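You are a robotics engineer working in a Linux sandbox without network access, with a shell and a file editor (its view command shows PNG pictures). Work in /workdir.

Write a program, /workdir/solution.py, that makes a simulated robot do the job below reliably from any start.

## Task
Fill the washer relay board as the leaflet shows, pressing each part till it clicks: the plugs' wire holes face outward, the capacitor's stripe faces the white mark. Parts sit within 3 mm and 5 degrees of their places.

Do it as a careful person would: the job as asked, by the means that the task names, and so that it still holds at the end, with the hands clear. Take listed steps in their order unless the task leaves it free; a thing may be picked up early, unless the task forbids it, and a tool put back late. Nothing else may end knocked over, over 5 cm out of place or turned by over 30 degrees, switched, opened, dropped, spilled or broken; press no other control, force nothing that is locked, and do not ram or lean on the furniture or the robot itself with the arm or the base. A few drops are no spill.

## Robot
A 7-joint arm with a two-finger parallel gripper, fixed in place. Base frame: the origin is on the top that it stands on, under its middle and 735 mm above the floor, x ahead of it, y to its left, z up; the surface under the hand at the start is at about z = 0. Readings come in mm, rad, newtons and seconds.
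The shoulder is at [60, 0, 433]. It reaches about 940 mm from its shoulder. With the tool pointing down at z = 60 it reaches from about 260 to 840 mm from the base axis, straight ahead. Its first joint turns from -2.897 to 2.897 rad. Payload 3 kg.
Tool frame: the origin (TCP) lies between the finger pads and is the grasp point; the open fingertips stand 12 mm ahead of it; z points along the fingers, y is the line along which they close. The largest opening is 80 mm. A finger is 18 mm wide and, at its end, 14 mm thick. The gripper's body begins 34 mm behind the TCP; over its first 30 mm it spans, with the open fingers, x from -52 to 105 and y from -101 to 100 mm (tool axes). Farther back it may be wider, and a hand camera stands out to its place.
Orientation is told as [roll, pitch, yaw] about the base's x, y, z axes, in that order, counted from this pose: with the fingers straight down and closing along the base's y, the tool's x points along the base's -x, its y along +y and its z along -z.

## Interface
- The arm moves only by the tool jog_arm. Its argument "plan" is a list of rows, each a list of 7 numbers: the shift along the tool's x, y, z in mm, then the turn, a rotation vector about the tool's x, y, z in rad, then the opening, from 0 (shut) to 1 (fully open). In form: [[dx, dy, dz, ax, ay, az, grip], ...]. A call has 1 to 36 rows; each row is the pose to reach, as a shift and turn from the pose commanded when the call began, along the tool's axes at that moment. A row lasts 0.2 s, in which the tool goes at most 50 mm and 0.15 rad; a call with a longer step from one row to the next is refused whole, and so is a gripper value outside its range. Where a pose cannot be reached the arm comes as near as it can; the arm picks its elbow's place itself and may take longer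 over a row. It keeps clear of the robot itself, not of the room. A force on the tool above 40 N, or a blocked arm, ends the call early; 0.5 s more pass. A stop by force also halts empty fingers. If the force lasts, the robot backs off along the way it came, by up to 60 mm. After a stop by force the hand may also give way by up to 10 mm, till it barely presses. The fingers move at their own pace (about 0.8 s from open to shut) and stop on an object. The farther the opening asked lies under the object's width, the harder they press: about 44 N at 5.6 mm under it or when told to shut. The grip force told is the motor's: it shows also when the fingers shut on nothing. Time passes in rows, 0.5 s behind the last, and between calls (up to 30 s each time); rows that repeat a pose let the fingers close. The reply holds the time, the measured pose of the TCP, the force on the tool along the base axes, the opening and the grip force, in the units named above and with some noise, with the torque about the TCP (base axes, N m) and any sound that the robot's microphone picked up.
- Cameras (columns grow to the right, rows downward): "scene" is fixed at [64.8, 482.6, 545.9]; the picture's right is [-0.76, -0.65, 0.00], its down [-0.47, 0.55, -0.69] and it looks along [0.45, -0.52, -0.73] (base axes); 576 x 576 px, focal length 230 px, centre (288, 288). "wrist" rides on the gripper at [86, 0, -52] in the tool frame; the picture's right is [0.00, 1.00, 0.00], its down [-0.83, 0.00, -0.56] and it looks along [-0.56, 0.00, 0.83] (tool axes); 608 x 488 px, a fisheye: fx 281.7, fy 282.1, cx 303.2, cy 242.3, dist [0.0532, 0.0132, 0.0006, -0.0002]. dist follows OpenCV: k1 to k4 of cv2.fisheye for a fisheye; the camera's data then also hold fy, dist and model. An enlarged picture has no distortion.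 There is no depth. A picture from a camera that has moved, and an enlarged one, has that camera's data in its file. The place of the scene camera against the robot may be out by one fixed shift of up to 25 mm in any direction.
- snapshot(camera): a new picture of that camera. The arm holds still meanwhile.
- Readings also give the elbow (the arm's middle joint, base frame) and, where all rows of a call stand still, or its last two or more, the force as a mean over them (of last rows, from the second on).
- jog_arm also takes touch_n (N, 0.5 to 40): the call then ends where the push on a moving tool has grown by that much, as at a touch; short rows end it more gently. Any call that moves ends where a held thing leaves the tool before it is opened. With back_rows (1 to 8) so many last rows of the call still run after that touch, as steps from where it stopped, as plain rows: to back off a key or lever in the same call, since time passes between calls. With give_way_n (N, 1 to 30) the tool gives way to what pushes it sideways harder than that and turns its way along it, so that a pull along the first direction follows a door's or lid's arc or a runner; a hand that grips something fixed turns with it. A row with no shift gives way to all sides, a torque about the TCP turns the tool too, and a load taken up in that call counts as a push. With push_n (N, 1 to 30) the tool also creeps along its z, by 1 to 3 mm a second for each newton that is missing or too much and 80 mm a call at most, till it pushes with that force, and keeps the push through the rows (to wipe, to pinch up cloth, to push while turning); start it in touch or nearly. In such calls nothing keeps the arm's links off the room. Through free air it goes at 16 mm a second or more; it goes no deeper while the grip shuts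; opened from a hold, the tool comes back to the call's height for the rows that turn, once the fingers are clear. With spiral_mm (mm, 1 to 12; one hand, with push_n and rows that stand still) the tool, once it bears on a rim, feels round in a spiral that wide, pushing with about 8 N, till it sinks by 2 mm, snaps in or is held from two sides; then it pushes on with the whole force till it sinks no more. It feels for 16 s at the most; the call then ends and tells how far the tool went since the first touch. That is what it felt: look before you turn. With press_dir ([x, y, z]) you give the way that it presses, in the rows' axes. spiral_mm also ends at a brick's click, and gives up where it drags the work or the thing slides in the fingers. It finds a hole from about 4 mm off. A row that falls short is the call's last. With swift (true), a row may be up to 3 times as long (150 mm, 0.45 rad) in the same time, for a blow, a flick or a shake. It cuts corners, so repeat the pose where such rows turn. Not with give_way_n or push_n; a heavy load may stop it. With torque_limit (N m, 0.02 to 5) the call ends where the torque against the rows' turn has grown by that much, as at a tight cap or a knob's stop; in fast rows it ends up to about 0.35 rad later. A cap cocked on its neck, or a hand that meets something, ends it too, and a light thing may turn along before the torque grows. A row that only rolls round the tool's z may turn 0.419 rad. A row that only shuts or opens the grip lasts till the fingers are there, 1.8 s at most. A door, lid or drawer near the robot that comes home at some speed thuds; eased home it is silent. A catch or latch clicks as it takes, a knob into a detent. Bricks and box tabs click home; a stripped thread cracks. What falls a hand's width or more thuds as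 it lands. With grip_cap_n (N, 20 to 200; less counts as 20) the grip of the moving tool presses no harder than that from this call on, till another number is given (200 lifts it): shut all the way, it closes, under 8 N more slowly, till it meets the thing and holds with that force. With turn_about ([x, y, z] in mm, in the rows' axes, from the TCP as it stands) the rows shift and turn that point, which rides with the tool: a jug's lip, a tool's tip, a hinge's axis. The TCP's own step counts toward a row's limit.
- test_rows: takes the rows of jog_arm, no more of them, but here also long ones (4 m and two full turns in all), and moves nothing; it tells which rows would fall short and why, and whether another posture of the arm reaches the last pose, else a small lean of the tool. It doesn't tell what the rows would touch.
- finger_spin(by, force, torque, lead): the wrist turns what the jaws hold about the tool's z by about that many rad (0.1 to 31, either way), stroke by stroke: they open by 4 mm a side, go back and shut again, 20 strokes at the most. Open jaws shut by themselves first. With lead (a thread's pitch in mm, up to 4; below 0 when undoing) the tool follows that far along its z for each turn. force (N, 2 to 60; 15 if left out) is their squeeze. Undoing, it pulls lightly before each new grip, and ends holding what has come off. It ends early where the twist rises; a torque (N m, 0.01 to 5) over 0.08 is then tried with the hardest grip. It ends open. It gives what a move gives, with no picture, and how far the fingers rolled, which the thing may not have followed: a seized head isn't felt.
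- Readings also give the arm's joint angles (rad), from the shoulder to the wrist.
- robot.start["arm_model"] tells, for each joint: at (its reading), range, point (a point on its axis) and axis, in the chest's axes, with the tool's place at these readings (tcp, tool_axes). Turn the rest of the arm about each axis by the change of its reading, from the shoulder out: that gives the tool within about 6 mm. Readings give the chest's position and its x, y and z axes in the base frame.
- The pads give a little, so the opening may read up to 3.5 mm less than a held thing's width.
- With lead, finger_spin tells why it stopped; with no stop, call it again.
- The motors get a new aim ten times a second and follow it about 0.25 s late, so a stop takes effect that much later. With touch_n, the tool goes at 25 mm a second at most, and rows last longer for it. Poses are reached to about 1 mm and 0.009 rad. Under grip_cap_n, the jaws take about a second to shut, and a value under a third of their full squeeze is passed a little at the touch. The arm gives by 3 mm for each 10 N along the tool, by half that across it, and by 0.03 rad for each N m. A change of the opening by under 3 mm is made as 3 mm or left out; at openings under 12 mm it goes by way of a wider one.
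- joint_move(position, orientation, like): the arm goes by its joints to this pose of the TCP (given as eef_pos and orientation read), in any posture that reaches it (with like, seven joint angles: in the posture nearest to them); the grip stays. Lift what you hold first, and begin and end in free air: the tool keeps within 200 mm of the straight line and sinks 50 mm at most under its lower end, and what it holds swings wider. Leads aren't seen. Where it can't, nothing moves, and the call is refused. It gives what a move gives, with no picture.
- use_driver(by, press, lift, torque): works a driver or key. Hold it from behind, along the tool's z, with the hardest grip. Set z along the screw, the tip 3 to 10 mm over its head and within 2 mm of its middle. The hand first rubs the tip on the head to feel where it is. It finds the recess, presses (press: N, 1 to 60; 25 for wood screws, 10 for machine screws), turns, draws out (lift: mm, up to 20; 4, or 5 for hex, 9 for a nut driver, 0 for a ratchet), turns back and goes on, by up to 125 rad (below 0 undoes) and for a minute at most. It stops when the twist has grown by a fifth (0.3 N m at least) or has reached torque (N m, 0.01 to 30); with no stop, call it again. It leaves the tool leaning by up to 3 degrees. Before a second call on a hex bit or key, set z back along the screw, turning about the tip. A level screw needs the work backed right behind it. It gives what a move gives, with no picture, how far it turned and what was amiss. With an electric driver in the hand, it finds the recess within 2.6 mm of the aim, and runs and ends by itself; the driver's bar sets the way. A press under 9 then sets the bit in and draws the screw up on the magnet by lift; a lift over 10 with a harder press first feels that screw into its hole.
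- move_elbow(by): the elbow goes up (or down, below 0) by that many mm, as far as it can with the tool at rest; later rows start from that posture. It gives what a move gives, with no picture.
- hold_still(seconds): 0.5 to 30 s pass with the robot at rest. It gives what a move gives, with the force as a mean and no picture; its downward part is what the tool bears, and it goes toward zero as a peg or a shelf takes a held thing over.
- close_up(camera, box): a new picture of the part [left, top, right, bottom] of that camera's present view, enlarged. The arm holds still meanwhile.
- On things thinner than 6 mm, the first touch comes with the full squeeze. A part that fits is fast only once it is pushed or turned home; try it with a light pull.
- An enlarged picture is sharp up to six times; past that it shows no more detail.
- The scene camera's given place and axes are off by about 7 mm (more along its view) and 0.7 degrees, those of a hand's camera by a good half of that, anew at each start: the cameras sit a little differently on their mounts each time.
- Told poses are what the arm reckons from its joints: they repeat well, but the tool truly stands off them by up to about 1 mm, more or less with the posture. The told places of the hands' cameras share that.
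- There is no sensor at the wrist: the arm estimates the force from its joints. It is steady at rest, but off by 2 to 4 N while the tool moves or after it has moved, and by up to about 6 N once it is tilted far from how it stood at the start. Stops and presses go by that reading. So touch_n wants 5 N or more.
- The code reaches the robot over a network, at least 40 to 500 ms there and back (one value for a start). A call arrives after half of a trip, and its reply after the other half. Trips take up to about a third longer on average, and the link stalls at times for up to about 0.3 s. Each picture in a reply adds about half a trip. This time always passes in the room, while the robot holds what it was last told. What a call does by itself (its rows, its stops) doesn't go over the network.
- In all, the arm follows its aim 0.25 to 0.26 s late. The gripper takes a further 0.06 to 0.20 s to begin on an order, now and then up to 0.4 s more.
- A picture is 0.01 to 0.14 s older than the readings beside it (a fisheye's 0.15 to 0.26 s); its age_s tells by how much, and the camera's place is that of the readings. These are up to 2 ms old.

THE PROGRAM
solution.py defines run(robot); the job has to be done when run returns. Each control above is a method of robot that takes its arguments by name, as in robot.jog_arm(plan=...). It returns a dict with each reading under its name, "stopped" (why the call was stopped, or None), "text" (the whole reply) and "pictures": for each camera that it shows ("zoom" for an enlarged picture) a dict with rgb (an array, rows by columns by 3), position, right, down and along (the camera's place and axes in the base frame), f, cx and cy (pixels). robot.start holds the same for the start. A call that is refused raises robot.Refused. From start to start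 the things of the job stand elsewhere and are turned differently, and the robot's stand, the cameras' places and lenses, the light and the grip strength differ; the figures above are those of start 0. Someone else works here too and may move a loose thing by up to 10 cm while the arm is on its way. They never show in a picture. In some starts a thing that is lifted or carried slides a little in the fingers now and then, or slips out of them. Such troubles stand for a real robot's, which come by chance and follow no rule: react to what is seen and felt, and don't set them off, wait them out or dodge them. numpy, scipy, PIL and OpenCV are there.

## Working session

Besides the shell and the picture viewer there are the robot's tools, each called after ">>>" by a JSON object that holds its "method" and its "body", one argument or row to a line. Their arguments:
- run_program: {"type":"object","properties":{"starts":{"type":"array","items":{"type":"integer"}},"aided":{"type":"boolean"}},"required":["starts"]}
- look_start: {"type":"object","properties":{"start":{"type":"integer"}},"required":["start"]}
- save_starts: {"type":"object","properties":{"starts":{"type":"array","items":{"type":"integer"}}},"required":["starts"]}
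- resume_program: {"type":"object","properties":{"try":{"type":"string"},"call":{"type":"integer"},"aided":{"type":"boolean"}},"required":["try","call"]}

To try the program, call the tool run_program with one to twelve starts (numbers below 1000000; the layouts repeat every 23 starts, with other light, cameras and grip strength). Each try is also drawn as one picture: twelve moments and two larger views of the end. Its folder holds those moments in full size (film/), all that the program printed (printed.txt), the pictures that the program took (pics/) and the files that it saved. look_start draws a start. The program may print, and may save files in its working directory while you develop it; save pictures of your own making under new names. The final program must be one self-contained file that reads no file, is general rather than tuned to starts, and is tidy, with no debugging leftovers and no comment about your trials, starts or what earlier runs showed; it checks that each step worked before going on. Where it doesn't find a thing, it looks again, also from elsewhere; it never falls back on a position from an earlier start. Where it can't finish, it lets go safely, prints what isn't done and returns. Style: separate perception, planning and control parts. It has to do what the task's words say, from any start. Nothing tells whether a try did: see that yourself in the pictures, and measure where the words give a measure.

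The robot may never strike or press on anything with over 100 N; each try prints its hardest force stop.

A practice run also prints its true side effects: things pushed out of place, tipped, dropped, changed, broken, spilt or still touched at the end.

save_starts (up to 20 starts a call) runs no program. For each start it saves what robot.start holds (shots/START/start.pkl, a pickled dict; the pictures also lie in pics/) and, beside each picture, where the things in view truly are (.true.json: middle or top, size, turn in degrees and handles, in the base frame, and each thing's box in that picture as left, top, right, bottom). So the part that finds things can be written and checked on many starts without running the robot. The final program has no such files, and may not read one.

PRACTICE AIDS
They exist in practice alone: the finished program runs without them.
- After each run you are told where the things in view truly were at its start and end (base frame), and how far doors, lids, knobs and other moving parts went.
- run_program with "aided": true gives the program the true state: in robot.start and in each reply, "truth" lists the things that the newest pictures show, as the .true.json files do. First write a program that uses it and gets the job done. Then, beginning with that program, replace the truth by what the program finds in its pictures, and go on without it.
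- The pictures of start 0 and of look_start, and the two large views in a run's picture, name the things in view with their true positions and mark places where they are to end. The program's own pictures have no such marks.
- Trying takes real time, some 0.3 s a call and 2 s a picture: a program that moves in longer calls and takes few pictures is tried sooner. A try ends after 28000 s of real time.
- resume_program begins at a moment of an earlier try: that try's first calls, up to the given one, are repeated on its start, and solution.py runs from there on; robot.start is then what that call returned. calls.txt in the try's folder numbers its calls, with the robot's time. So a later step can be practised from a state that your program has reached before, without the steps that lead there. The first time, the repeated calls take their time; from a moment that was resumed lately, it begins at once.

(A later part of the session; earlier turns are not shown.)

>>> {"method": "run_program", "body": {
  "starts": [184,185,186,187,188,190,193,198,201,204,205,206],
  "aided": true
}}

```text
start 184: the program ran to its end; ended at 438 s after 202 calls; force stops 0; side effects: none; picture: runs/019_start184/film.png
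truly, at the start (base frame, mm): small transformer middle [62.0, 306.0, 22.0], turned -45.0 degrees; can capacitor middle [393.0, 18.0, 18.0], turned 61.0 degrees; heat sink middle [98.0, 272.0, 17.0], turned -152.0 degrees; heater relay middle [457.0, -131.0, 16.0], turned -10.0 degrees; cube relay middle [153.0, 306.0, 8.0], turned 158.0 degrees; cube relay middle [-10.0, 332.0, 11.0], turned -154.0 degrees; cube relay middle [398.0, -125.0, 17.0], turned 77.0 degrees; round buzzer middle [101.0, 350.0, 8.0], turned -19.0 degrees; fuse carrier middle [380.0, -100.0, 18.0], turned 45.0 degrees; red terminal plug middle [451.0, -208.0, 7.0], turned -64.0 degrees; white terminal plug middle [-29.0, 298.0, 7.0], turned -137.0 degrees; blue terminal plug middle [398.0, -52.0, 16.0], turned -136.0 degrees; relay board leaflet middle [655.0, 54.0, 133.0], turned -33.0 degrees; washer relay board middle [244.0, 81.0, 22.0], turned -45.0 degrees; relay fixture plate middle [244.0, 81.0, 13.0], turned -45.0 degrees
truly, at the end (base frame, mm): small transformer middle [62.0, 306.0, 22.0], turned -45.0 degrees; can capacitor middle [393.0, 18.0, 18.0], turned 61.0 degrees; heat sink middle [98.0, 272.0, 17.0], turned -152.0 degrees; heater relay middle [457.0, -131.0, 16.0], turned -10.0 degrees; cube relay middle [153.0, 306.0, 8.0], turned 158.0 degrees; cube relay middle [-10.0, 332.0, 11.0], turned -154.0 degrees; cube relay middle [398.0, -125.0, 17.0], turned 77.0 degrees; round buzzer middle [101.0, 350.0, 8.0], turned -19.0 degrees; fuse carrier middle [380.0, -100.0, 18.0], turned 45.0 degrees; red terminal plug middle [451.0, -208.0, 7.0], turned -64.0 degrees; white terminal plug middle [-29.0, 298.0, 7.0], turned -137.0 degrees; blue terminal plug middle [398.0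, -52.0, 16.0], turned -136.0 degrees; blue t-shirt middle [-64.0, 455.0, 46.0], its own corners (two of the hem, then the upper outer ends) [[-103.0, 554.0, 2.0], [-94.0, 519.0, 2.0], [-161.0, 495.0, 31.0], [-150.0, 504.0, 4.0]], the middle of its top edge [-38.0, 398.0, 79.0], 12% lying open; washer relay board middle [244.0, 81.0, 22.0], turned -45.0 degrees; relay fixture plate middle [244.0, 81.0, 13.0], turned -45.0 degrees
Not done: C1, T1, K4, HS, K1, K2, K3, F1, BZ, J3, J2, J1

start 185: the program ran to its end; ended at 903 s after 402 calls; force stops 0; side effects: none; picture: runs/019_start185/film.png
truly, at the start (base frame, mm): small transformer middle [44.0, 330.0, 22.0], turned 128.0 degrees; can capacitor middle [313.0, 40.0, 18.0], turned 131.0 degrees; heat sink middle [-75.0, 330.0, 12.0], turned -156.0 degrees; heater relay middle [418.0, -146.0, 16.0], turned -81.0 degrees; cube relay middle [117.0, 251.0, 20.0], turned 135.0 degrees; cube relay middle [71.0, 297.0, 20.0], turned 135.0 degrees; cube relay middle [369.0, -75.0, 17.0], turned 39.0 degrees; round buzzer middle [110.0, 346.0, 8.0], turned 123.0 degrees; fuse carrier middle [474.0, -78.0, 15.0], turned 16.0 degrees; red terminal plug middle [410.0, -97.0, 16.0], turned 21.0 degrees; white terminal plug middle [-29.0, 375.0, 7.0], turned -132.0 degrees; blue terminal plug middle [311.0, -55.0, 16.0], turned -76.0 degrees; relay board leaflet middle [660.0, 113.0, 133.0], turned -55.0 degrees; washer relay board middle [209.0, 117.0, 22.0], turned -45.0 degrees; relay fixture plate middle [209.0, 117.0, 13.0], turned -45.0 degrees; yellow towel middle [562.0, -197.0, 24.0], its own corners [[516.0, -125.0, 3.0], [619.0, -148.0, 5.0], [692.0, -280.0, 13.0], [534.0, -134.0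, 40.0]], 24% lying open
truly, at the end (base frame, mm): small transformer middle [44.0, 330.0, 22.0], turned 128.0 degrees; can capacitor middle [313.0, 41.0, 18.0], turned 102.0 degrees; heat sink middle [-75.0, 330.0, 12.0], turned -156.0 degrees; heater relay middle [418.0, -146.0, 16.0], turned -81.0 degrees; cube relay middle [117.0, 251.0, 20.0], turned 135.0 degrees; cube relay middle [71.0, 297.0, 20.0], turned 135.0 degrees; cube relay middle [324.0, -1.0, 17.0], turned 37.0 degrees; round buzzer middle [110.0, 346.0, 8.0], turned 123.0 degrees; fuse carrier middle [474.0, -78.0, 15.0], turned 16.0 degrees; red terminal plug middle [410.0, -97.0, 16.0], turned 21.0 degrees; white terminal plug middle [-29.0, 375.0, 7.0], turned -132.0 degrees; blue terminal plug middle [311.0, -55.0, 16.0], turned -76.0 degrees; washer relay board middle [209.0, 117.0, 22.0], turned -45.0 degrees; relay fixture plate middle [209.0, 117.0, 13.0], turned -45.0 degrees; yellow towel middle [562.0, -197.0, 24.0], its own corners [[516.0, -125.0, 3.0], [619.0, -148.0, 5.0], [692.0, -280.0, 13.0], [534.0, -134.0, 40.0]], 24% lying open; relay board leaflet middle [660.0, 113.0, 133.0], turned -55.0 degrees
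Not done: C1, T1, K4, HS, K1, K2, K3, F1, BZ, J3, J2, J1

start 186: the program ran to its end; ended at 403 s after 197 calls; force stops 0; side effects: none; picture: runs/019_start186/film.png
truly, at the start (base frame, mm): small transformer middle [493.0, 164.0, 22.0], turned -131.0 degrees; can capacitor middle [220.0, -134.0, 18.0], turned -40.0 degrees; heat sink middle [547.0, 184.0, 17.0], turned -40.0 degrees; heater relay middle [50.0, -255.0, 16.0], turned 141.0 degrees; cube relay middle [507.0, 70.0, 17.0], turned -46.0 degrees; cube relay middle [515.0, 205.0, 17.0], turned -161.0 degrees; cube relay middle [159.0, -229.0, 17.0], turned 2.0 degrees; round buzzer middle [384.0, 104.0, 17.0], turned 45.0 degrees; fuse carrier middle [111.0, -156.0, 15.0], turned 163.0 degrees; red terminal plug middle [102.0, -262.0, 16.0], turned 71.0 degrees; white terminal plug middle [488.0, 230.0, 16.0], turned 22.0 degrees; blue terminal plug middle [166.0, -145.0, 16.0], turned 10.0 degrees; relay board leaflet middle [292.0, -445.0, 133.0], turned -118.0 degrees; yellow towel middle [-20.0, -386.0, 24.0], its own corners [[52.0, -339.0, 3.0], [29.0, -443.0, 5.0], [-103.0, -515.0, 13.0], [43.0, -357.0, 40.0]], 24% lying open; insulating tape middle [-134.0, -629.0, 235.0], turned -45.0 degrees; insulating tape middle [-191.0, -686.0, 235.0], turned -45.0 degrees
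truly, at the end (base frame, mm): small transformer middle [493.0, 164.0, 22.0], turned -131.0 degrees; can capacitor middle [220.0, -134.0, 18.0], turned -40.0 degrees; heat sink middle [547.0, 184.0, 17.0], turned -40.0 degrees; heater relay middle [50.0, -255.0, 16.0], turned 141.0 degrees; cube relay middle [507.0, 70.0, 17.0], turned -46.0 degrees; cube relay middle [515.0, 205.0, 17.0], turned -161.0 degrees; cube relay middle [159.0, -229.0, 17.0], turned 2.0 degrees; round buzzer middle [384.0, 104.0, 17.0], turned 45.0 degrees; white terminal plug middle [488.0, 230.0, 16.0], turned 22.0 degrees; blue terminal plug middle [166.0, -145.0, 16.0], turned 10.0 degrees; blue t-shirt middle [667.0, 276.0, 46.0], its own corners (two of the hem, then the upper outer ends) [[766.0, 316.0, 2.0], [731.0, 306.0, 2.0], [707.0, 373.0, 31.0], [716.0, 362.0, 4.0]], the middle of its top edge [610.0, 250.0, 79.0], 12% lying open; washer relay board middle [293.0, -32.0, 22.0], turned -135.0 degrees; relay fixture plate middle [293.0, -32.0, 13.0], turned -135.0 degrees
Not done: C1, T1, K4, HS, K1, K2, K3, F1, BZ, J3, J2, J1

start 187: the program ran to its end; ended at 398 s after 187 calls; force stops 0; side effects: none; picture: runs/019_start187/film.png
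truly, at the start (base frame, mm): small transformer middle [7.0, 348.0, 14.0], turned -146.0 degrees; can capacitor middle [381.0, 22.0, 18.0], turned -170.0 degrees; heat sink middle [30.0, 273.0, 17.0], turned 59.0 degrees; heater relay middle [462.0, -191.0, 11.0], turned 44.0 degrees; cube relay middle [130.0, 321.0, 13.0], turned 165.0 degrees; cube relay middle [106.0, 262.0, 20.0], turned 135.0 degrees; cube relay middle [479.0, -52.0, 17.0], turned -51.0 degrees; round buzzer middle [113.0, 360.0, 8.0], turned 144.0 degrees; fuse carrier middle [420.0, -86.0, 15.0], turned 86.0 degrees; red terminal plug middle [426.0, -146.0, 19.0], turned -135.0 degrees; white terminal plug middle [-56.0, 275.0, 7.0], turned 174.0 degrees; blue terminal plug middle [349.0, -40.0, 16.0], turned 108.0 degrees; yellow towel middle [598.0, -232.0, 24.0], its own corners [[551.0, -160.0, 3.0], [655.0, -184.0, 5.0], [727.0, -315.0, 13.0], [569.0, -170.0, 40.0]], 24% lying open; relay board leaflet middle [662.0, 58.0, 133.0], turned -41.0 degrees; insulating tape middle [841.0, -347.0, 235.0], turned 45.0 degrees
truly, at the end (base frame, mm): small transformer middle [7.0, 348.0, 14.0], turned -146.0 degrees; can capacitor middle [381.0, 22.0, 18.0], turned -170.0 degrees; heat sink middle [30.0, 273.0, 17.0], turned 59.0 degrees; heater relay middle [462.0, -191.0, 11.0], turned 44.0 degrees; cube relay middle [130.0, 321.0, 13.0], turned 165.0 degrees; cube relay middle [106.0, 262.0, 20.0], turned 135.0 degrees; cube relay middle [479.0, -52.0, 17.0], turned -51.0 degrees; round buzzer middle [113.0, 360.0, 8.0], turned 144.0 degrees; fuse carrier middle [420.0, -86.0, 15.0], turned 86.0 degrees; white terminal plug middle [-56.0, 275.0, 7.0], turned 174.0 degrees; blue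 terminal plug middle [349.0, -40.0, 16.0], turned 108.0 degrees; blue t-shirt middle [-64.0, 455.0, 46.0], its own corners (two of the hem, then the upper outer ends) [[-103.0, 554.0, 2.0], [-94.0, 519.0, 2.0], [-161.0, 495.0, 31.0], [-150.0, 504.0, 4.0]], the middle of its top edge [-38.0, 398.0, 78.0], 12% lying open; washer relay board middle [244.0, 81.0, 22.0], turned -45.0 degrees; relay fixture plate middle [244.0, 81.0, 13.0], turned -45.0 degrees
Not done: C1, T1, K4, HS, K1, K2, K3, F1, BZ, J3, J2, J1

start 188: the program ran to its end; ended at 486 s after 199 calls; force stops 0; side effects: none; picture: runs/019_start188/film.png
truly, at the start (base frame, mm): small transformer middle [260.0, 173.0, 22.0], turned -90.0 degrees; can capacitor middle [372.0, -453.0, 9.0], turned -47.0 degrees; heat sink middle [164.0, 233.0, 14.0], turned 24.0 degrees; heater relay middle [98.0, -509.0, 7.0], turned 21.0 degrees; cube relay middle [269.0, 110.0, 17.0], turned -118.0 degrees; cube relay middle [252.0, 241.0, 8.0], turned -126.0 degrees; cube relay middle [260.0, -340.0, 20.0], turned 90.0 degrees; round buzzer middle [198.0, 45.0, 17.0], turned 90.0 degrees; fuse carrier middle [208.0, -330.0, 15.0], turned -48.0 degrees; red terminal plug middle [193.0, -428.0, 16.0], turned -176.0 degrees; white terminal plug middle [213.0, 205.0, 16.0], turned 180.0 degrees; blue terminal plug middle [307.0, -334.0, 16.0], turned 77.0 degrees; relay board leaflet middle [547.0, -345.0, 133.0], turned -86.0 degrees; yellow towel middle [259.0, -587.0, 24.0], its own corners [[277.0, -503.0, 3.0], [333.0, -593.0, 5.0], [291.0, -737.0, 13.0], [282.0, -522.0, 40.0]], 24% lying open; washer relay board middle [230.0, -115.0, 22.0], turned -90.0 degrees; relay fixture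 plate middle [230.0, -115.0, 13.0], turned -90.0 degrees
truly, at the end (base frame, mm): small transformer middle [260.0, 173.0, 22.0], turned -90.0 degrees; can capacitor middle [372.0, -453.0, 9.0], turned -47.0 degrees; heat sink middle [164.0, 233.0, 14.0], turned 24.0 degrees; heater relay middle [98.0, -509.0, 7.0], turned 21.0 degrees; cube relay middle [269.0, 110.0, 17.0], turned -118.0 degrees; cube relay middle [252.0, 241.0, 8.0], turned -126.0 degrees; cube relay middle [260.0, -340.0, 20.0], turned 90.0 degrees; round buzzer middle [198.0, 45.0, 17.0], turned 90.0 degrees; fuse carrier middle [208.0, -330.0, 15.0], turned -48.0 degrees; red terminal plug middle [193.0, -428.0, 16.0], turned -176.0 degrees; white terminal plug middle [213.0, 205.0, 16.0], turned 180.0 degrees; blue terminal plug middle [307.0, -334.0, 16.0], turned 77.0 degrees; blue t-shirt middle [276.0, 367.0, 46.0], its own corners (two of the hem, then the upper outer ends) [[319.0, 465.0, 2.0], [300.0, 433.0, 2.0], [236.0, 464.0, 31.0], [250.0, 463.0, 4.0]], the middle of its top edge [255.0, 308.0, 79.0], 12% lying open; washer relay board middle [230.0, -115.0, 22.0], turned -90.0 degrees; relay fixture plate middle [230.0, -115.0, 13.0], turned -90.0 degrees
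Not done: C1, T1, K4, HS, K1, K2, K3, F1, BZ, J3, J2, J1

start 190: the program ran to its end; ended at 398 s after 224 calls; force stops 0; side effects: none; picture: runs/019_start190/film.png
truly, at the start (base frame, mm): small transformer middle [26.0, 342.0, 22.0], turned -45.0 degrees; can capacitor middle [460.0, -10.0, 15.0], turned 44.0 degrees; heat sink middle [27.0, 253.0, 22.0], turned 45.0 degrees; heater relay middle [427.0, -97.0, 16.0], turned -164.0 degrees; cube relay middle [117.0, 251.0, 20.0], turned 135.0 degrees; cube relay middle [71.0, 297.0, 20.0], turned 135.0 degrees; cube relay middle [459.0, -57.0, 17.0], turned 118.0 degrees; round buzzer middle [75.0, 376.0, 8.0], turned 154.0 degrees; fuse carrier middle [373.0, -74.0, 15.0], turned 13.0 degrees; red terminal plug middle [403.0, -225.0, 7.0], turned 26.0 degrees; white terminal plug middle [-107.0, 309.0, 7.0], turned -62.0 degrees; blue terminal plug middle [351.0, 65.0, 16.0], turned 172.0 degrees; relay board leaflet middle [632.0, 85.0, 133.0], turned -61.0 degrees; washer relay board middle [209.0, 117.0, 22.0], turned -45.0 degrees; relay fixture plate middle [209.0, 117.0, 13.0], turned -45.0 degrees
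truly, at the end (base frame, mm): small transformer middle [26.0, 342.0, 22.0], turned -45.0 degrees; can capacitor middle [460.0, -10.0, 15.0], turned 44.0 degrees; heat sink middle [27.0, 253.0, 22.0], turned 45.0 degrees; heater relay middle [427.0, -97.0, 16.0], turned -164.0 degrees; cube relay middle [117.0, 251.0, 20.0], turned 135.0 degrees; cube relay middle [71.0, 297.0, 20.0], turned 135.0 degrees; cube relay middle [459.0, -57.0, 17.0], turned 118.0 degrees; round buzzer middle [75.0, 376.0, 8.0], turned 154.0 degrees; fuse carrier middle [373.0, -74.0, 15.0], turned 13.0 degrees; white terminal plug middle [-107.0, 309.0, 7.0], turned -62.0 degrees; blue terminal plug middle [351.0, 65.0, 16.0], turned 172.0 degrees; blue t-shirt middle [-99.0, 490.0, 46.0], its own corners (two of the hem, then the upper outer ends) [[-139.0, 589.0, 2.0], [-129.0, 554.0, 2.0], [-196.0, 530.0, 31.0], [-185.0, 540.0, 4.0]], the middle of its top edge [-73.0, 433.0, 79.0], 12% lying open; washer relay board middle [209.0, 117.0, 22.0], turned -45.0 degrees; relay fixture plate middle [209.0, 117.0, 13.0], turned -45.0 degrees
Not done: C1, T1, K4, HS, K1, K2, K3, F1, BZ, J3, J2, J1

start 193: the program ran to its end; ended at 353 s after 169 calls; force stops 0; side effects: none; picture: runs/019_start193/film.png
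truly, at the start (base frame, mm): small transformer middle [250.0, 219.0, 22.0], turned -161.0 degrees; can capacitor middle [198.0, -303.0, 18.0], turned -72.0 degrees; heat sink middle [177.0, 235.0, 12.0], turned -11.0 degrees; heater relay middle [260.0, -405.0, 20.0], turned 0.0 degrees; cube relay middle [260.0, 45.0, 20.0], turned 90.0 degrees; cube relay middle [230.0, 164.0, 17.0], turned 163.0 degrees; cube relay middle [303.0, -385.0, 17.0], turned 12.0 degrees; round buzzer middle [299.0, 115.0, 17.0], turned 4.0 degrees; fuse carrier middle [179.0, -357.0, 15.0], turned 128.0 degrees; red terminal plug middle [209.0, -414.0, 16.0], turned -3.0 degrees; blue terminal plug middle [132.0, -295.0, 10.0], turned 66.0 degrees; relay board leaflet middle [481.0, -420.0, 133.0], turned -85.0 degrees; washer relay board middle [230.0, -115.0, 22.0], turned -90.0 degrees; relay fixture plate middle [230.0, -115.0, 13.0], turned -90.0 degrees
truly, at the end (base frame, mm): small transformer middle [250.0, 219.0, 22.0], turned -161.0 degrees; can capacitor middle [198.0, -303.0, 18.0], turned -72.0 degrees; heat sink middle [177.0, 235.0, 12.0], turned -11.0 degrees; heater relay middle [260.0, -405.0, 20.0], turned 0.0 degrees; cube relay middle [260.0, 45.0, 20.0], turned 90.0 degrees; cube relay middle [230.0, 164.0, 17.0], turned 163.0 degrees; cube relay middle [303.0, -385.0, 17.0], turned 12.0 degrees; round buzzer middle [299.0, 115.0, 17.0], turned 4.0 degrees; fuse carrier middle [179.0, -357.0, 15.0], turned 128.0 degrees; red terminal plug middle [209.0, -414.0, 16.0], turned -3.0 degrees; white terminal plug middle [198.0, 170.0, 19.0], turned -90.0 degrees; blue terminal plug middle [132.0, -295.0, 10.0], turned 66.0 degrees; blue t-shirt middle [276.0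, 367.0, 46.0], its own corners (two of the hem, then the upper outer ends) [[319.0, 465.0, 2.0], [300.0, 433.0, 2.0], [236.0, 464.0, 31.0], [250.0, 463.0, 4.0]], the middle of its top edge [255.0, 308.0, 79.0], 12% lying open; washer relay board middle [230.0, -115.0, 22.0], turned -90.0 degrees; relay fixture plate middle [230.0, -115.0, 13.0], turned -90.0 degrees
Not done: C1, T1, K4, HS, K1, K2, K3, F1, BZ, J3, J2, J1

start 198: the program ran to its end; ended at 378 s after 193 calls; force stops 0; side effects: none; picture: runs/019_start198/film.png
truly, at the start (base frame, mm): small transformer middle [264.0, 146.0, 22.0], turned 71.0 degrees; can capacitor middle [285.0, -244.0, 18.0], turned 109.0 degrees; heat sink middle [198.0, 110.0, 22.0], turned 0.0 degrees; heater relay middle [237.0, -422.0, 16.0], turned -115.0 degrees; cube relay middle [301.0, 97.0, 17.0], turned -157.0 degrees; cube relay middle [213.0, 234.0, 11.0], turned 64.0 degrees; cube relay middle [282.0, -338.0, 17.0], turned 174.0 degrees; round buzzer middle [198.0, 45.0, 17.0], turned 90.0 degrees; fuse carrier middle [246.0, -347.0, 15.0], turned 51.0 degrees; red terminal plug middle [222.0, -462.0, 7.0], turned -176.0 degrees; white terminal plug middle [257.0, 239.0, 7.0], turned 112.0 degrees; blue terminal plug middle [151.0, -265.0, 16.0], turned 60.0 degrees; relay board leaflet middle [522.0, -466.0, 133.0], turned -81.0 degrees; washer relay board middle [230.0, -115.0, 22.0], turned -90.0 degrees; relay fixture plate middle [230.0, -115.0, 13.0], turned -90.0 degrees; yellow towel middle [259.0, -587.0, 24.0], its own corners [[277.0, -503.0, 3.0], [333.0, -593.0, 5.0], [291.0, -737.0, 13.0], [282.0, -522.0, 40.0]], 24% lying open
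truly, at the end (base frame, mm): small transformer middle [264.0, 146.0, 22.0], turned 71.0 degrees; can capacitor middle [285.0, -242.0, 18.0], turned 110.0 degrees; heat sink middle [198.0, 110.0, 22.0], turned 0.0 degrees; heater relay middle [237.0, -422.0, 16.0], turned -115.0 degrees; cube relay middle [301.0, 97.0, 17.0], turned -158.0 degrees; cube relay middle [213.0, 234.0, 11.0], turned 64.0 degrees; cube relay middle [286.0, -368.0, 17.0], turned 173.0 degrees; round buzzer middle [198.0, 45.0, 17.0], turned 90.0 degrees; fuse carrier middle [246.0, -347.0, 15.0], turned 51.0 degrees; red terminal plug middle [222.0, -462.0, 7.0], turned -176.0 degrees; white terminal plug middle [257.0, 239.0, 7.0], turned 112.0 degrees; blue terminal plug middle [151.0, -265.0, 16.0], turned 60.0 degrees; blue t-shirt middle [276.0, 367.0, 46.0], its own corners (two of the hem, then the upper outer ends) [[319.0, 465.0, 2.0], [300.0, 433.0, 2.0], [236.0, 464.0, 31.0], [250.0, 463.0, 4.0]], the middle of its top edge [255.0, 308.0, 79.0], 12% lying open; washer relay board middle [230.0, -115.0, 22.0], turned -90.0 degrees; relay fixture plate middle [230.0, -115.0, 13.0], turned -90.0 degrees
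Not done: C1, T1, K4, HS, K1, K2, K3, F1, BZ, J3, J2, J1

start 201: the program ran to its end; ended at 477 s after 220 calls; force stops 0; side effects: none; picture: runs/019_start201/film.png
truly, at the start (base frame, mm): small transformer middle [244.0, 154.0, 22.0], turned 49.0 degrees; can capacitor middle [166.0, -307.0, 18.0], turned -74.0 degrees; heat sink middle [194.0, 210.0, 17.0], turned -109.0 degrees; heater relay middle [176.0, -437.0, 16.0], turned 16.0 degrees; cube relay middle [260.0, 45.0, 20.0], turned 90.0 degrees; cube relay middle [260.0, 110.0, 20.0], turned 90.0 degrees; cube relay middle [244.0, -352.0, 17.0], turned 74.0 degrees; round buzzer middle [330.0, 134.0, 8.0], turned -99.0 degrees; fuse carrier middle [197.0, -355.0, 15.0], turned -145.0 degrees; red terminal plug middle [214.0, -435.0, 16.0], turned 74.0 degrees; white terminal plug middle [198.0, 170.0, 19.0], turned -90.0 degrees; blue terminal plug middle [260.0, -247.0, 16.0], turned 68.0 degrees; yellow towel middle [259.0, -587.0, 24.0], its own corners [[277.0, -503.0, 3.0], [333.0, -593.0, 5.0], [291.0, -737.0, 13.0], [282.0, -522.0, 40.0]], 24% lying open
truly, at the end (base frame, mm): small transformer middle [244.0, 154.0, 22.0], turned 49.0 degrees; can capacitor middle [166.0, -307.0, 18.0], turned -74.0 degrees; heat sink middle [194.0, 210.0, 17.0], turned -109.0 degrees; heater relay middle [176.0, -437.0, 16.0], turned 16.0 degrees; cube relay middle [260.0, 45.0, 20.0], turned 90.0 degrees; cube relay middle [260.0, 110.0, 20.0], turned 90.0 degrees; cube relay middle [244.0, -352.0, 17.0], turned 74.0 degrees; round buzzer middle [330.0, 134.0, 8.0], turned -99.0 degrees; fuse carrier middle [197.0, -355.0, 15.0], turned -145.0 degrees; red terminal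 plug middle [214.0, -435.0, 16.0], turned 74.0 degrees; white terminal plug middle [198.0, 170.0, 19.0], turned -90.0 degrees; blue terminal plug middle [260.0, -247.0, 16.0], turned 68.0 degrees; blue t-shirt middle [276.0, 367.0, 46.0], its own corners (two of the hem, then the upper outer ends) [[319.0, 465.0, 2.0], [300.0, 433.0, 2.0], [236.0, 464.0, 31.0], [250.0, 463.0, 4.0]], the middle of its top edge [255.0, 308.0, 79.0], 12% lying open; washer relay board middle [230.0, -115.0, 22.0], turned -90.0 degrees; relay fixture plate middle [230.0, -115.0, 13.0], turned -90.0 degrees
Not done: C1, T1, K4, HS, K1, K2, K3, F1, BZ, J3, J2, J1

start 204: the program ran to its end; ended at 823 s after 340 calls; force stops 0; side effects: none; picture: runs/019_start204/film.png
truly, at the start (base frame, mm): small transformer middle [195.0, 431.0, 19.0], turned -98.0 degrees; can capacitor middle [273.0, -81.0, 18.0], turned -176.0 degrees; heat sink middle [250.0, 382.0, 17.0], turned -63.0 degrees; heater relay middle [169.0, -238.0, 16.0], turned 73.0 degrees; cube relay middle [308.0, 360.0, 17.0], turned -93.0 degrees; cube relay middle [260.0, 310.0, 20.0], turned 90.0 degrees; cube relay middle [292.0, -227.0, 17.0], turned 151.0 degrees; fuse carrier middle [205.0, -125.0, 15.0], turned -100.0 degrees; red terminal plug middle [261.0, -281.0, 7.0], turned -62.0 degrees; blue terminal plug middle [167.0, -77.0, 16.0], turned -178.0 degrees; relay board leaflet middle [524.0, -183.0, 133.0], turned -98.0 degrees; washer relay board middle [230.0, 85.0, 22.0], turned -90.0 degrees; relay fixture plate middle [230.0, 85.0, 13.0], turned -90.0 degrees
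truly, at the end (base frame, mm): small transformer middle [195.0, 431.0, 19.0], turned -98.0 degrees; can capacitor middle [273.0, -81.0, 18.0], turned -176.0 degrees; heat sink middle [250.0, 382.0, 17.0], turned -63.0 degrees; heater relay middle [169.0, -238.0, 16.0], turned 73.0 degrees; cube relay middle [292.0, -227.0, 17.0], turned 151.0 degrees; fuse carrier middle [205.0, -125.0, 15.0], turned -100.0 degrees; red terminal plug middle [261.0, -281.0, 7.0], turned -62.0 degrees; blue terminal plug middle [167.0, -77.0, 16.0], turned -178.0 degrees; yellow towel middle [259.0, -387.0, 24.0], its own corners [[277.0, -303.0, 3.0], [333.0, -393.0, 5.0], [291.0, -537.0, 13.0], [285.0, -323.0, 37.0]], 24% lying open; relay board leaflet middle [524.0, -183.0, 133.0], turned -98.0 degrees; relay fixture plate middle [230.0, 85.0, 13.0], turned -90.0 degrees
Not done: C1, T1, K4, HS, K1, K2, K3, F1, BZ, J3, J2, J1

start 205: the program ran to its end; ended at 467 s after 204 calls; force stops 0; side effects: none; picture: runs/019_start205/film.png
truly, at the start (base frame, mm): small transformer middle [-9.0, 377.0, 22.0], turned -45.0 degrees; can capacitor middle [331.0, 81.0, 18.0], turned 159.0 degrees; heat sink middle [-76.0, 370.0, 17.0], turned -49.0 degrees; heater relay middle [409.0, -80.0, 16.0], turned 19.0 degrees; cube relay middle [21.0, 402.0, 17.0], turned 137.0 degrees; cube relay middle [35.0, 332.0, 20.0], turned 135.0 degrees; cube relay middle [418.0, -25.0, 17.0], turned 171.0 degrees; round buzzer middle [76.0, 354.0, 17.0], turned -16.0 degrees; fuse carrier middle [363.0, 49.0, 15.0], turned -36.0 degrees; red terminal plug middle [403.0, -177.0, 7.0], turned -60.0 degrees; white terminal plug middle [-157.0, 319.0, 7.0], turned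 -22.0 degrees; blue terminal plug middle [253.0, 45.0, 16.0], turned 124.0 degrees
truly, at the end (base frame, mm): small transformer middle [-9.0, 377.0, 22.0], turned -45.0 degrees; can capacitor middle [331.0, 81.0, 18.0], turned 159.0 degrees; heat sink middle [-76.0, 370.0, 17.0], turned -49.0 degrees; heater relay middle [409.0, -80.0, 16.0], turned 19.0 degrees; cube relay middle [21.0, 402.0, 17.0], turned 137.0 degrees; cube relay middle [35.0, 332.0, 20.0], turned 135.0 degrees; round buzzer middle [76.0, 354.0, 17.0], turned -16.0 degrees; fuse carrier middle [363.0, 49.0, 15.0], turned -36.0 degrees; white terminal plug middle [-157.0, 319.0, 7.0], turned -22.0 degrees; blue terminal plug middle [253.0, 45.0, 16.0], turned 124.0 degrees; blue t-shirt middle [-134.0, 525.0, 46.0], its own corners (two of the hem, then the upper outer ends) [[-174.0, 625.0, 2.0], [-164.0, 589.0, 2.0], [-231.0, 566.0, 31.0], [-221.0, 575.0, 4.0]], the middle of its top edge [-108.0, 469.0, 79.0], 12% lying open; washer relay board middle [173.0, 152.0, 22.0], turned -45.0 degrees; relay fixture plate middle [173.0, 152.0, 13.0], turned -45.0 degrees
Not done: C1, T1, K4, HS, K1, K2, K3, F1, BZ, J3, J2, J1

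start 206: the program ran to its end; ended at 433 s after 204 calls; force stops 0; side effects: none; picture: runs/019_start206/film.png
truly, at the start (base frame, mm): small transformer middle [250.0, 449.0, 22.0], turned 157.0 degrees; can capacitor middle [244.0, -3.0, 18.0], turned -18.0 degrees; heat sink middle [198.0, 410.0, 22.0], turned 0.0 degrees; heater relay middle [260.0, -105.0, 20.0], turned 0.0 degrees; cube relay middle [303.0, 499.0, 17.0], turned -79.0 degrees; cube relay middle [253.0, 513.0, 17.0], turned 81.0 degrees; cube relay middle [291.0, -56.0, 17.0], turned 68.0 degrees; round buzzer middle [198.0, 345.0, 17.0], turned 90.0 degrees; fuse carrier middle [194.0, -86.0, 15.0], turned -104.0 degrees; white terminal plug middle [213.0, 519.0, 16.0], turned -107.0 degrees; blue terminal plug middle [168.0, 53.0, 16.0], turned -148.0 degrees; washer relay board middle [230.0, 185.0, 22.0], turned -90.0 degrees; relay fixture plate middle [230.0, 185.0, 13.0], turned -90.0 degrees
truly, at the end (base frame, mm): small transformer middle [250.0, 449.0, 22.0], turned 157.0 degrees; heat sink middle [198.0, 410.0, 22.0], turned 0.0 degrees; heater relay middle [260.0, -105.0, 20.0], turned 0.0 degrees; cube relay middle [303.0, 499.0, 17.0], turned -79.0 degrees; cube relay middle [253.0, 513.0, 17.0], turned 81.0 degrees; cube relay middle [291.0, -56.0, 17.0], turned 68.0 degrees; round buzzer middle [198.0, 345.0, 17.0], turned 90.0 degrees; white terminal plug middle [213.0, 519.0, 16.0], turned -107.0 degrees; blue t-shirt middle [276.0, 667.0, 46.0], its own corners (two of the hem, then the upper outer ends) [[319.0, 765.0, 2.0], [300.0, 733.0, 2.0], [236.0, 764.0, 31.0], [250.0, 763.0, 4.0]], the middle of its top edge [255.0, 608.0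, 79.0], 12% lying open; washer relay board middle [230.0, 185.0, 22.0], turned -90.0 degrees; relay fixture plate middle [230.0, 185.0, 13.0], turned -90.0 degrees
Not done: C1, T1, K4, HS, K1, K2, K3, F1, BZ, J3, J2, J1
```

```bash
cd /workdir
for r in runs/019*; do echo "## $r $(grep -c 'inspect .*SURE' $r/log.txt) sure; $(tail -1 $r/log.txt)"; grep -E "inspect|NO WAY|Trace|Error" $r/log.txt | grep -vE "SURE (2/2|3/3) 0.[789]" | cut -c1-170; done
```

```text
## runs/019_start184 12 sure; 202 real 1141 cpu 216 robot 438.3 MB 334
170 inspect cube relay LOST unsure 1/4 0.68 (-40.2 279.9 22.5) tilt 79 yaw 63.8 | true white ter d(-11.2 -18.1 15.5) tilt 90 yaw -137.0
186 inspect buzzer SURE 2/2 0.67 (101.5 350.0 8.1) tilt 0 yaw 3.8 | true round buz d(0.5 -0.0 0.1) tilt 0 yaw -19.0
## runs/019_start185 12 sure; 402 real 1568 cpu 355 robot 902.3 MB 338
11 go_look NO WAY to (205 119 27) from (1.070 -0.164 0.068 2.238 0.377 1.468 0.668) w 80.1 hand 37 arm 25
89 inspect cube relay LOST unsure 0/2 0.77 (369.2 -75.4 16.5) tilt 90 yaw 128.7 | true red termi d(-40.8 21.6 0.5) tilt 90 yaw 21.0
178 inspect white plug SURE 4/4 0.78 (-29.3 375.3 6.4) tilt 90 yaw -131.9 | true white ter d(-0.3 0.3 -0.6) tilt 90 yaw -132.0
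202 inspect cube relay LOST unsure 0/3 0.51 (-69.0 326.4 7.0) tilt 81 yaw 134.7 | true heat sink d(6.0 -3.6 -5.0) tilt 113 yaw -156.0
230 inspect cube relay LOST unsure 1/4 0.49 (2.7 202.2 13.6) tilt 90 yaw -134.7 | true cube rela d(-68.3 -94.8 -6.4) tilt 0 yaw 135.0
271 inspect cube relay LOST unsure 1/4 0.74 (-37.2 356.8 12.1) tilt 88 yaw -36.0 | true white ter d(-8.2 -18.2 5.1) tilt 90 yaw -132.0
280 inspect cube relay LOST unsure 0/2 0.67 (57.9 446.8 7.5) tilt 95 yaw 134.6 | true white ter d(86.9 71.8 0.5) tilt 90 yaw -132.0
316 inspect cube relay LOST unsure 1/4 0.74 (-9.1 385.9 11.8) tilt 96 yaw -84.1 | true white ter d(19.9 10.9 4.8) tilt 90 yaw -132.0
338 inspect cube relay LOST unsure 1/4 0.74 (-7.5 387.0 12.1) tilt 171 yaw 43.9 | true white ter d(21.5 12.0 5.1) tilt 90 yaw -132.0
358 inspect cube relay LOST unsure 1/4 0.52 (185.5 263.9 19.2) tilt 96 yaw 135.3 | true cube rela d(68.5 12.9 -0.8) tilt 0 yaw 135.0
377 inspect cube relay LOST unsure 1/4 0.54 (92.0 357.5 23.9) tilt 114 yaw -50.7 | true round buz d(-18.0 11.5 15.9) tilt 0 yaw 123.0
## runs/019_start186 12 sure; 197 real 989 cpu 159 robot 402.9 MB 339
## runs/019_start187 12 sure; 187 real 1040 cpu 176 robot 397.5 MB 329
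157 inspect buzzer SURE 2/2 0.68 (113.5 360.3 8.0) tilt 90 yaw 146.4 | true round buz d(0.5 0.3 0.0) tilt 92 yaw 144.0
## runs/019_start188 12 sure; 199 real 1026 cpu 157 robot 484.7 MB 334
135 inspect capacitor SURE 5/5 0.72 (372.6 -452.1 9.0) tilt 90 yaw 132.9 | true can capac d(0.6 0.9 -0.0) tilt 90 yaw -47.0
## runs/019_start190 12 sure; 224 real 1027 cpu 166 robot 398.1 MB 338
12 go_look NO WAY to (203 120 27) from (0.888 0.012 0.534 2.011 0.007 1.648 0.031) w 80.0 hand 37 arm 38
137 inspect buzzer LOST unsure 0/2 0.57 (71.5 298.4 16.2) tilt 93 yaw 44.0 | true cube rela d(0.5 1.4 -3.8) tilt 0 yaw 135.0
169 inspect cube relay LOST unsure 1/4 0.53 (71.3 377.5 11.6) tilt 0 yaw -46.8 | true round buz d(-3.7 1.5 3.6) tilt 0 yaw 154.0
200 inspect white plug SURE 4/4 0.80 (-106.7 308.7 6.5) tilt 90 yaw -62.0 | true white ter d(0.3 -0.3 -0.5) tilt 90 yaw -62.0
## runs/019_start193 12 sure; 169 real 856 cpu 136 robot 352.8 MB 332
## runs/019_start198 12 sure; 193 real 968 cpu 150 robot 378.1 MB 330
137 inspect heat sink SURE 2/2 0.67 (197.0 109.4 22.0) tilt 0 yaw -179.5 | true heat sink d(-1.0 -0.6 -0.0) tilt 0 yaw 0.0
## runs/019_start201 12 sure; 220 real 1128 cpu 219 robot 477.1 MB 340
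142 inspect buzzer LOST unsure 0/2 0.53 (258.8 111.7 17.0) tilt 0 yaw -2.8 | true cube rela d(-1.2 1.7 -3.0) tilt 0 yaw 90.0
173 inspect cube relay LOST unsure 2/5 0.47 (318.5 135.0 17.6) tilt 5 yaw 179.9 | true round buz d(-11.5 1.0 9.6) tilt 92 yaw -99.0
220 inspect buzzer SURE 3/3 0.68 (330.0 134.8 8.1) tilt 90 yaw 91.2 | true round buz d(0.0 0.8 0.1) tilt 92 yaw -99.0
## runs/019_start204 12 sure; 340 real 1568 cpu 415 robot 822.8 MB 335
91 inspect red plug SURE 2/5 0.68 (262.9 -281.7 8.8) tilt 91 yaw -59.6 | true red termi d(1.9 -0.7 1.8) tilt 90 yaw -62.0
103 inspect cube relay SURE 2/3 0.75 (292.7 -227.3 16.4) tilt 90 yaw -28.2 | true cube rela d(0.7 -0.3 -0.6) tilt 90 yaw 151.0
116 inspect fuse carrier SURE 2/3 0.92 (202.5 -125.9 15.2) tilt 90 yaw 80.7 | true fuse carr d(-2.5 -0.9 0.2) tilt 90 yaw -100.0
154 inspect buzzer SURE 2/4 0.86 (196.6 245.4 17.0) tilt 0 yaw 4.7 | true round buz d(-1.4 0.4 0.0) tilt 0 yaw 90.0
163 inspect cube relay SURE 2/2 0.68 (258.5 310.1 20.8) tilt 0 yaw -86.9 | true cube rela d(-1.5 0.1 0.8) tilt 0 yaw 90.0
178 inspect heat sink LOST unsure 1/4 0.79 (250.4 379.5 17.0) tilt 90 yaw -61.9 | true heat sink d(0.4 -2.5 0.0) tilt 90 yaw -63.0
195 inspect white plug LOST unsure 1/4 0.63 (305.1 361.9 18.7) tilt 91 yaw -1.7 | true cube rela d(-2.9 1.9 1.7) tilt 90 yaw -93.0
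208 inspect transformer SURE 2/3 0.82 (194.4 430.0 20.9) tilt 31 yaw -97.6 | true small tra d(-0.6 -1.0 1.9) tilt 30 yaw -98.0
224 inspect white plug LOST unsure 1/4 0.59 (247.7 382.4 15.5) tilt 90 yaw -152.0 | true heat sink d(-2.3 0.4 -1.5) tilt 90 yaw -63.0
235 inspect cube relay SURE 2/3 0.85 (309.2 357.8 18.0) tilt 90 yaw -91.4 | true cube rela d(1.2 -2.2 1.0) tilt 90 yaw -93.0
266 inspect white plug SURE 2/4 0.70 (198.6 370.8 18.6) tilt 0 yaw -89.5 | true white ter d(0.6 0.8 -0.4) tilt 0 yaw -90.0
316 inspect heat sink SURE 2/2 0.69 (250.0 383.5 17.0) tilt 90 yaw -60.7 | true heat sink d(0.0 1.5 -0.0) tilt 90 yaw -63.0
## runs/019_start205 12 sure; 204 real 1032 cpu 157 robot 465.8 MB 333
11 go_look NO WAY to (173 150 27) from (0.829 -0.133 0.386 2.196 0.440 1.450 0.719) w 79.9 hand 37 arm 25
204 inspect white plug SURE 4/4 0.83 (-156.6 318.4 6.5) tilt 90 yaw -21.4 | true white ter d(0.4 -0.6 -0.5) tilt 90 yaw -22.0
## runs/019_start206 12 sure; 201 real 1046 cpu 177 robot 432.9 MB 334
```

```bash
cd /workdir; ls; wc -l src/*.py; cat build.sh
```

```text
build.sh
data
dev
pics
runs
shots
solution.py
src
src_v1
start0
tab.py
tab2.py
   132 src/a_geometry.py
   109 src/b_robot.py
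    72 src/c_job.py
   266 src/d_views.py
   122 src/e_board.py
   285 src/f_parts.py
   162 src/g_marks.py
    49 src/h_spots.py
   118 src/i_clutter.py
   202 src/p_motion.py
   196 src/q_scene.py
   304 src/r_moves.py
   201 src/s_slides.py
   120 src/t_arm.py
   271 src/u_observer.py
   214 src/v_hand.py
   112 src/w_job.py
  2935 total
#!/bin/bash
# build.sh [dev] : concatenates src into solution.py (with dev: plus tracing)
cd /workdir; cat src/*.py > solution.py
if [ "$1" = dev ]; then cat dev/trace.py $2 >> solution.py; fi
python3 -c "import ast;ast.parse(open('solution.py').read())"; wc -l solution.py
```

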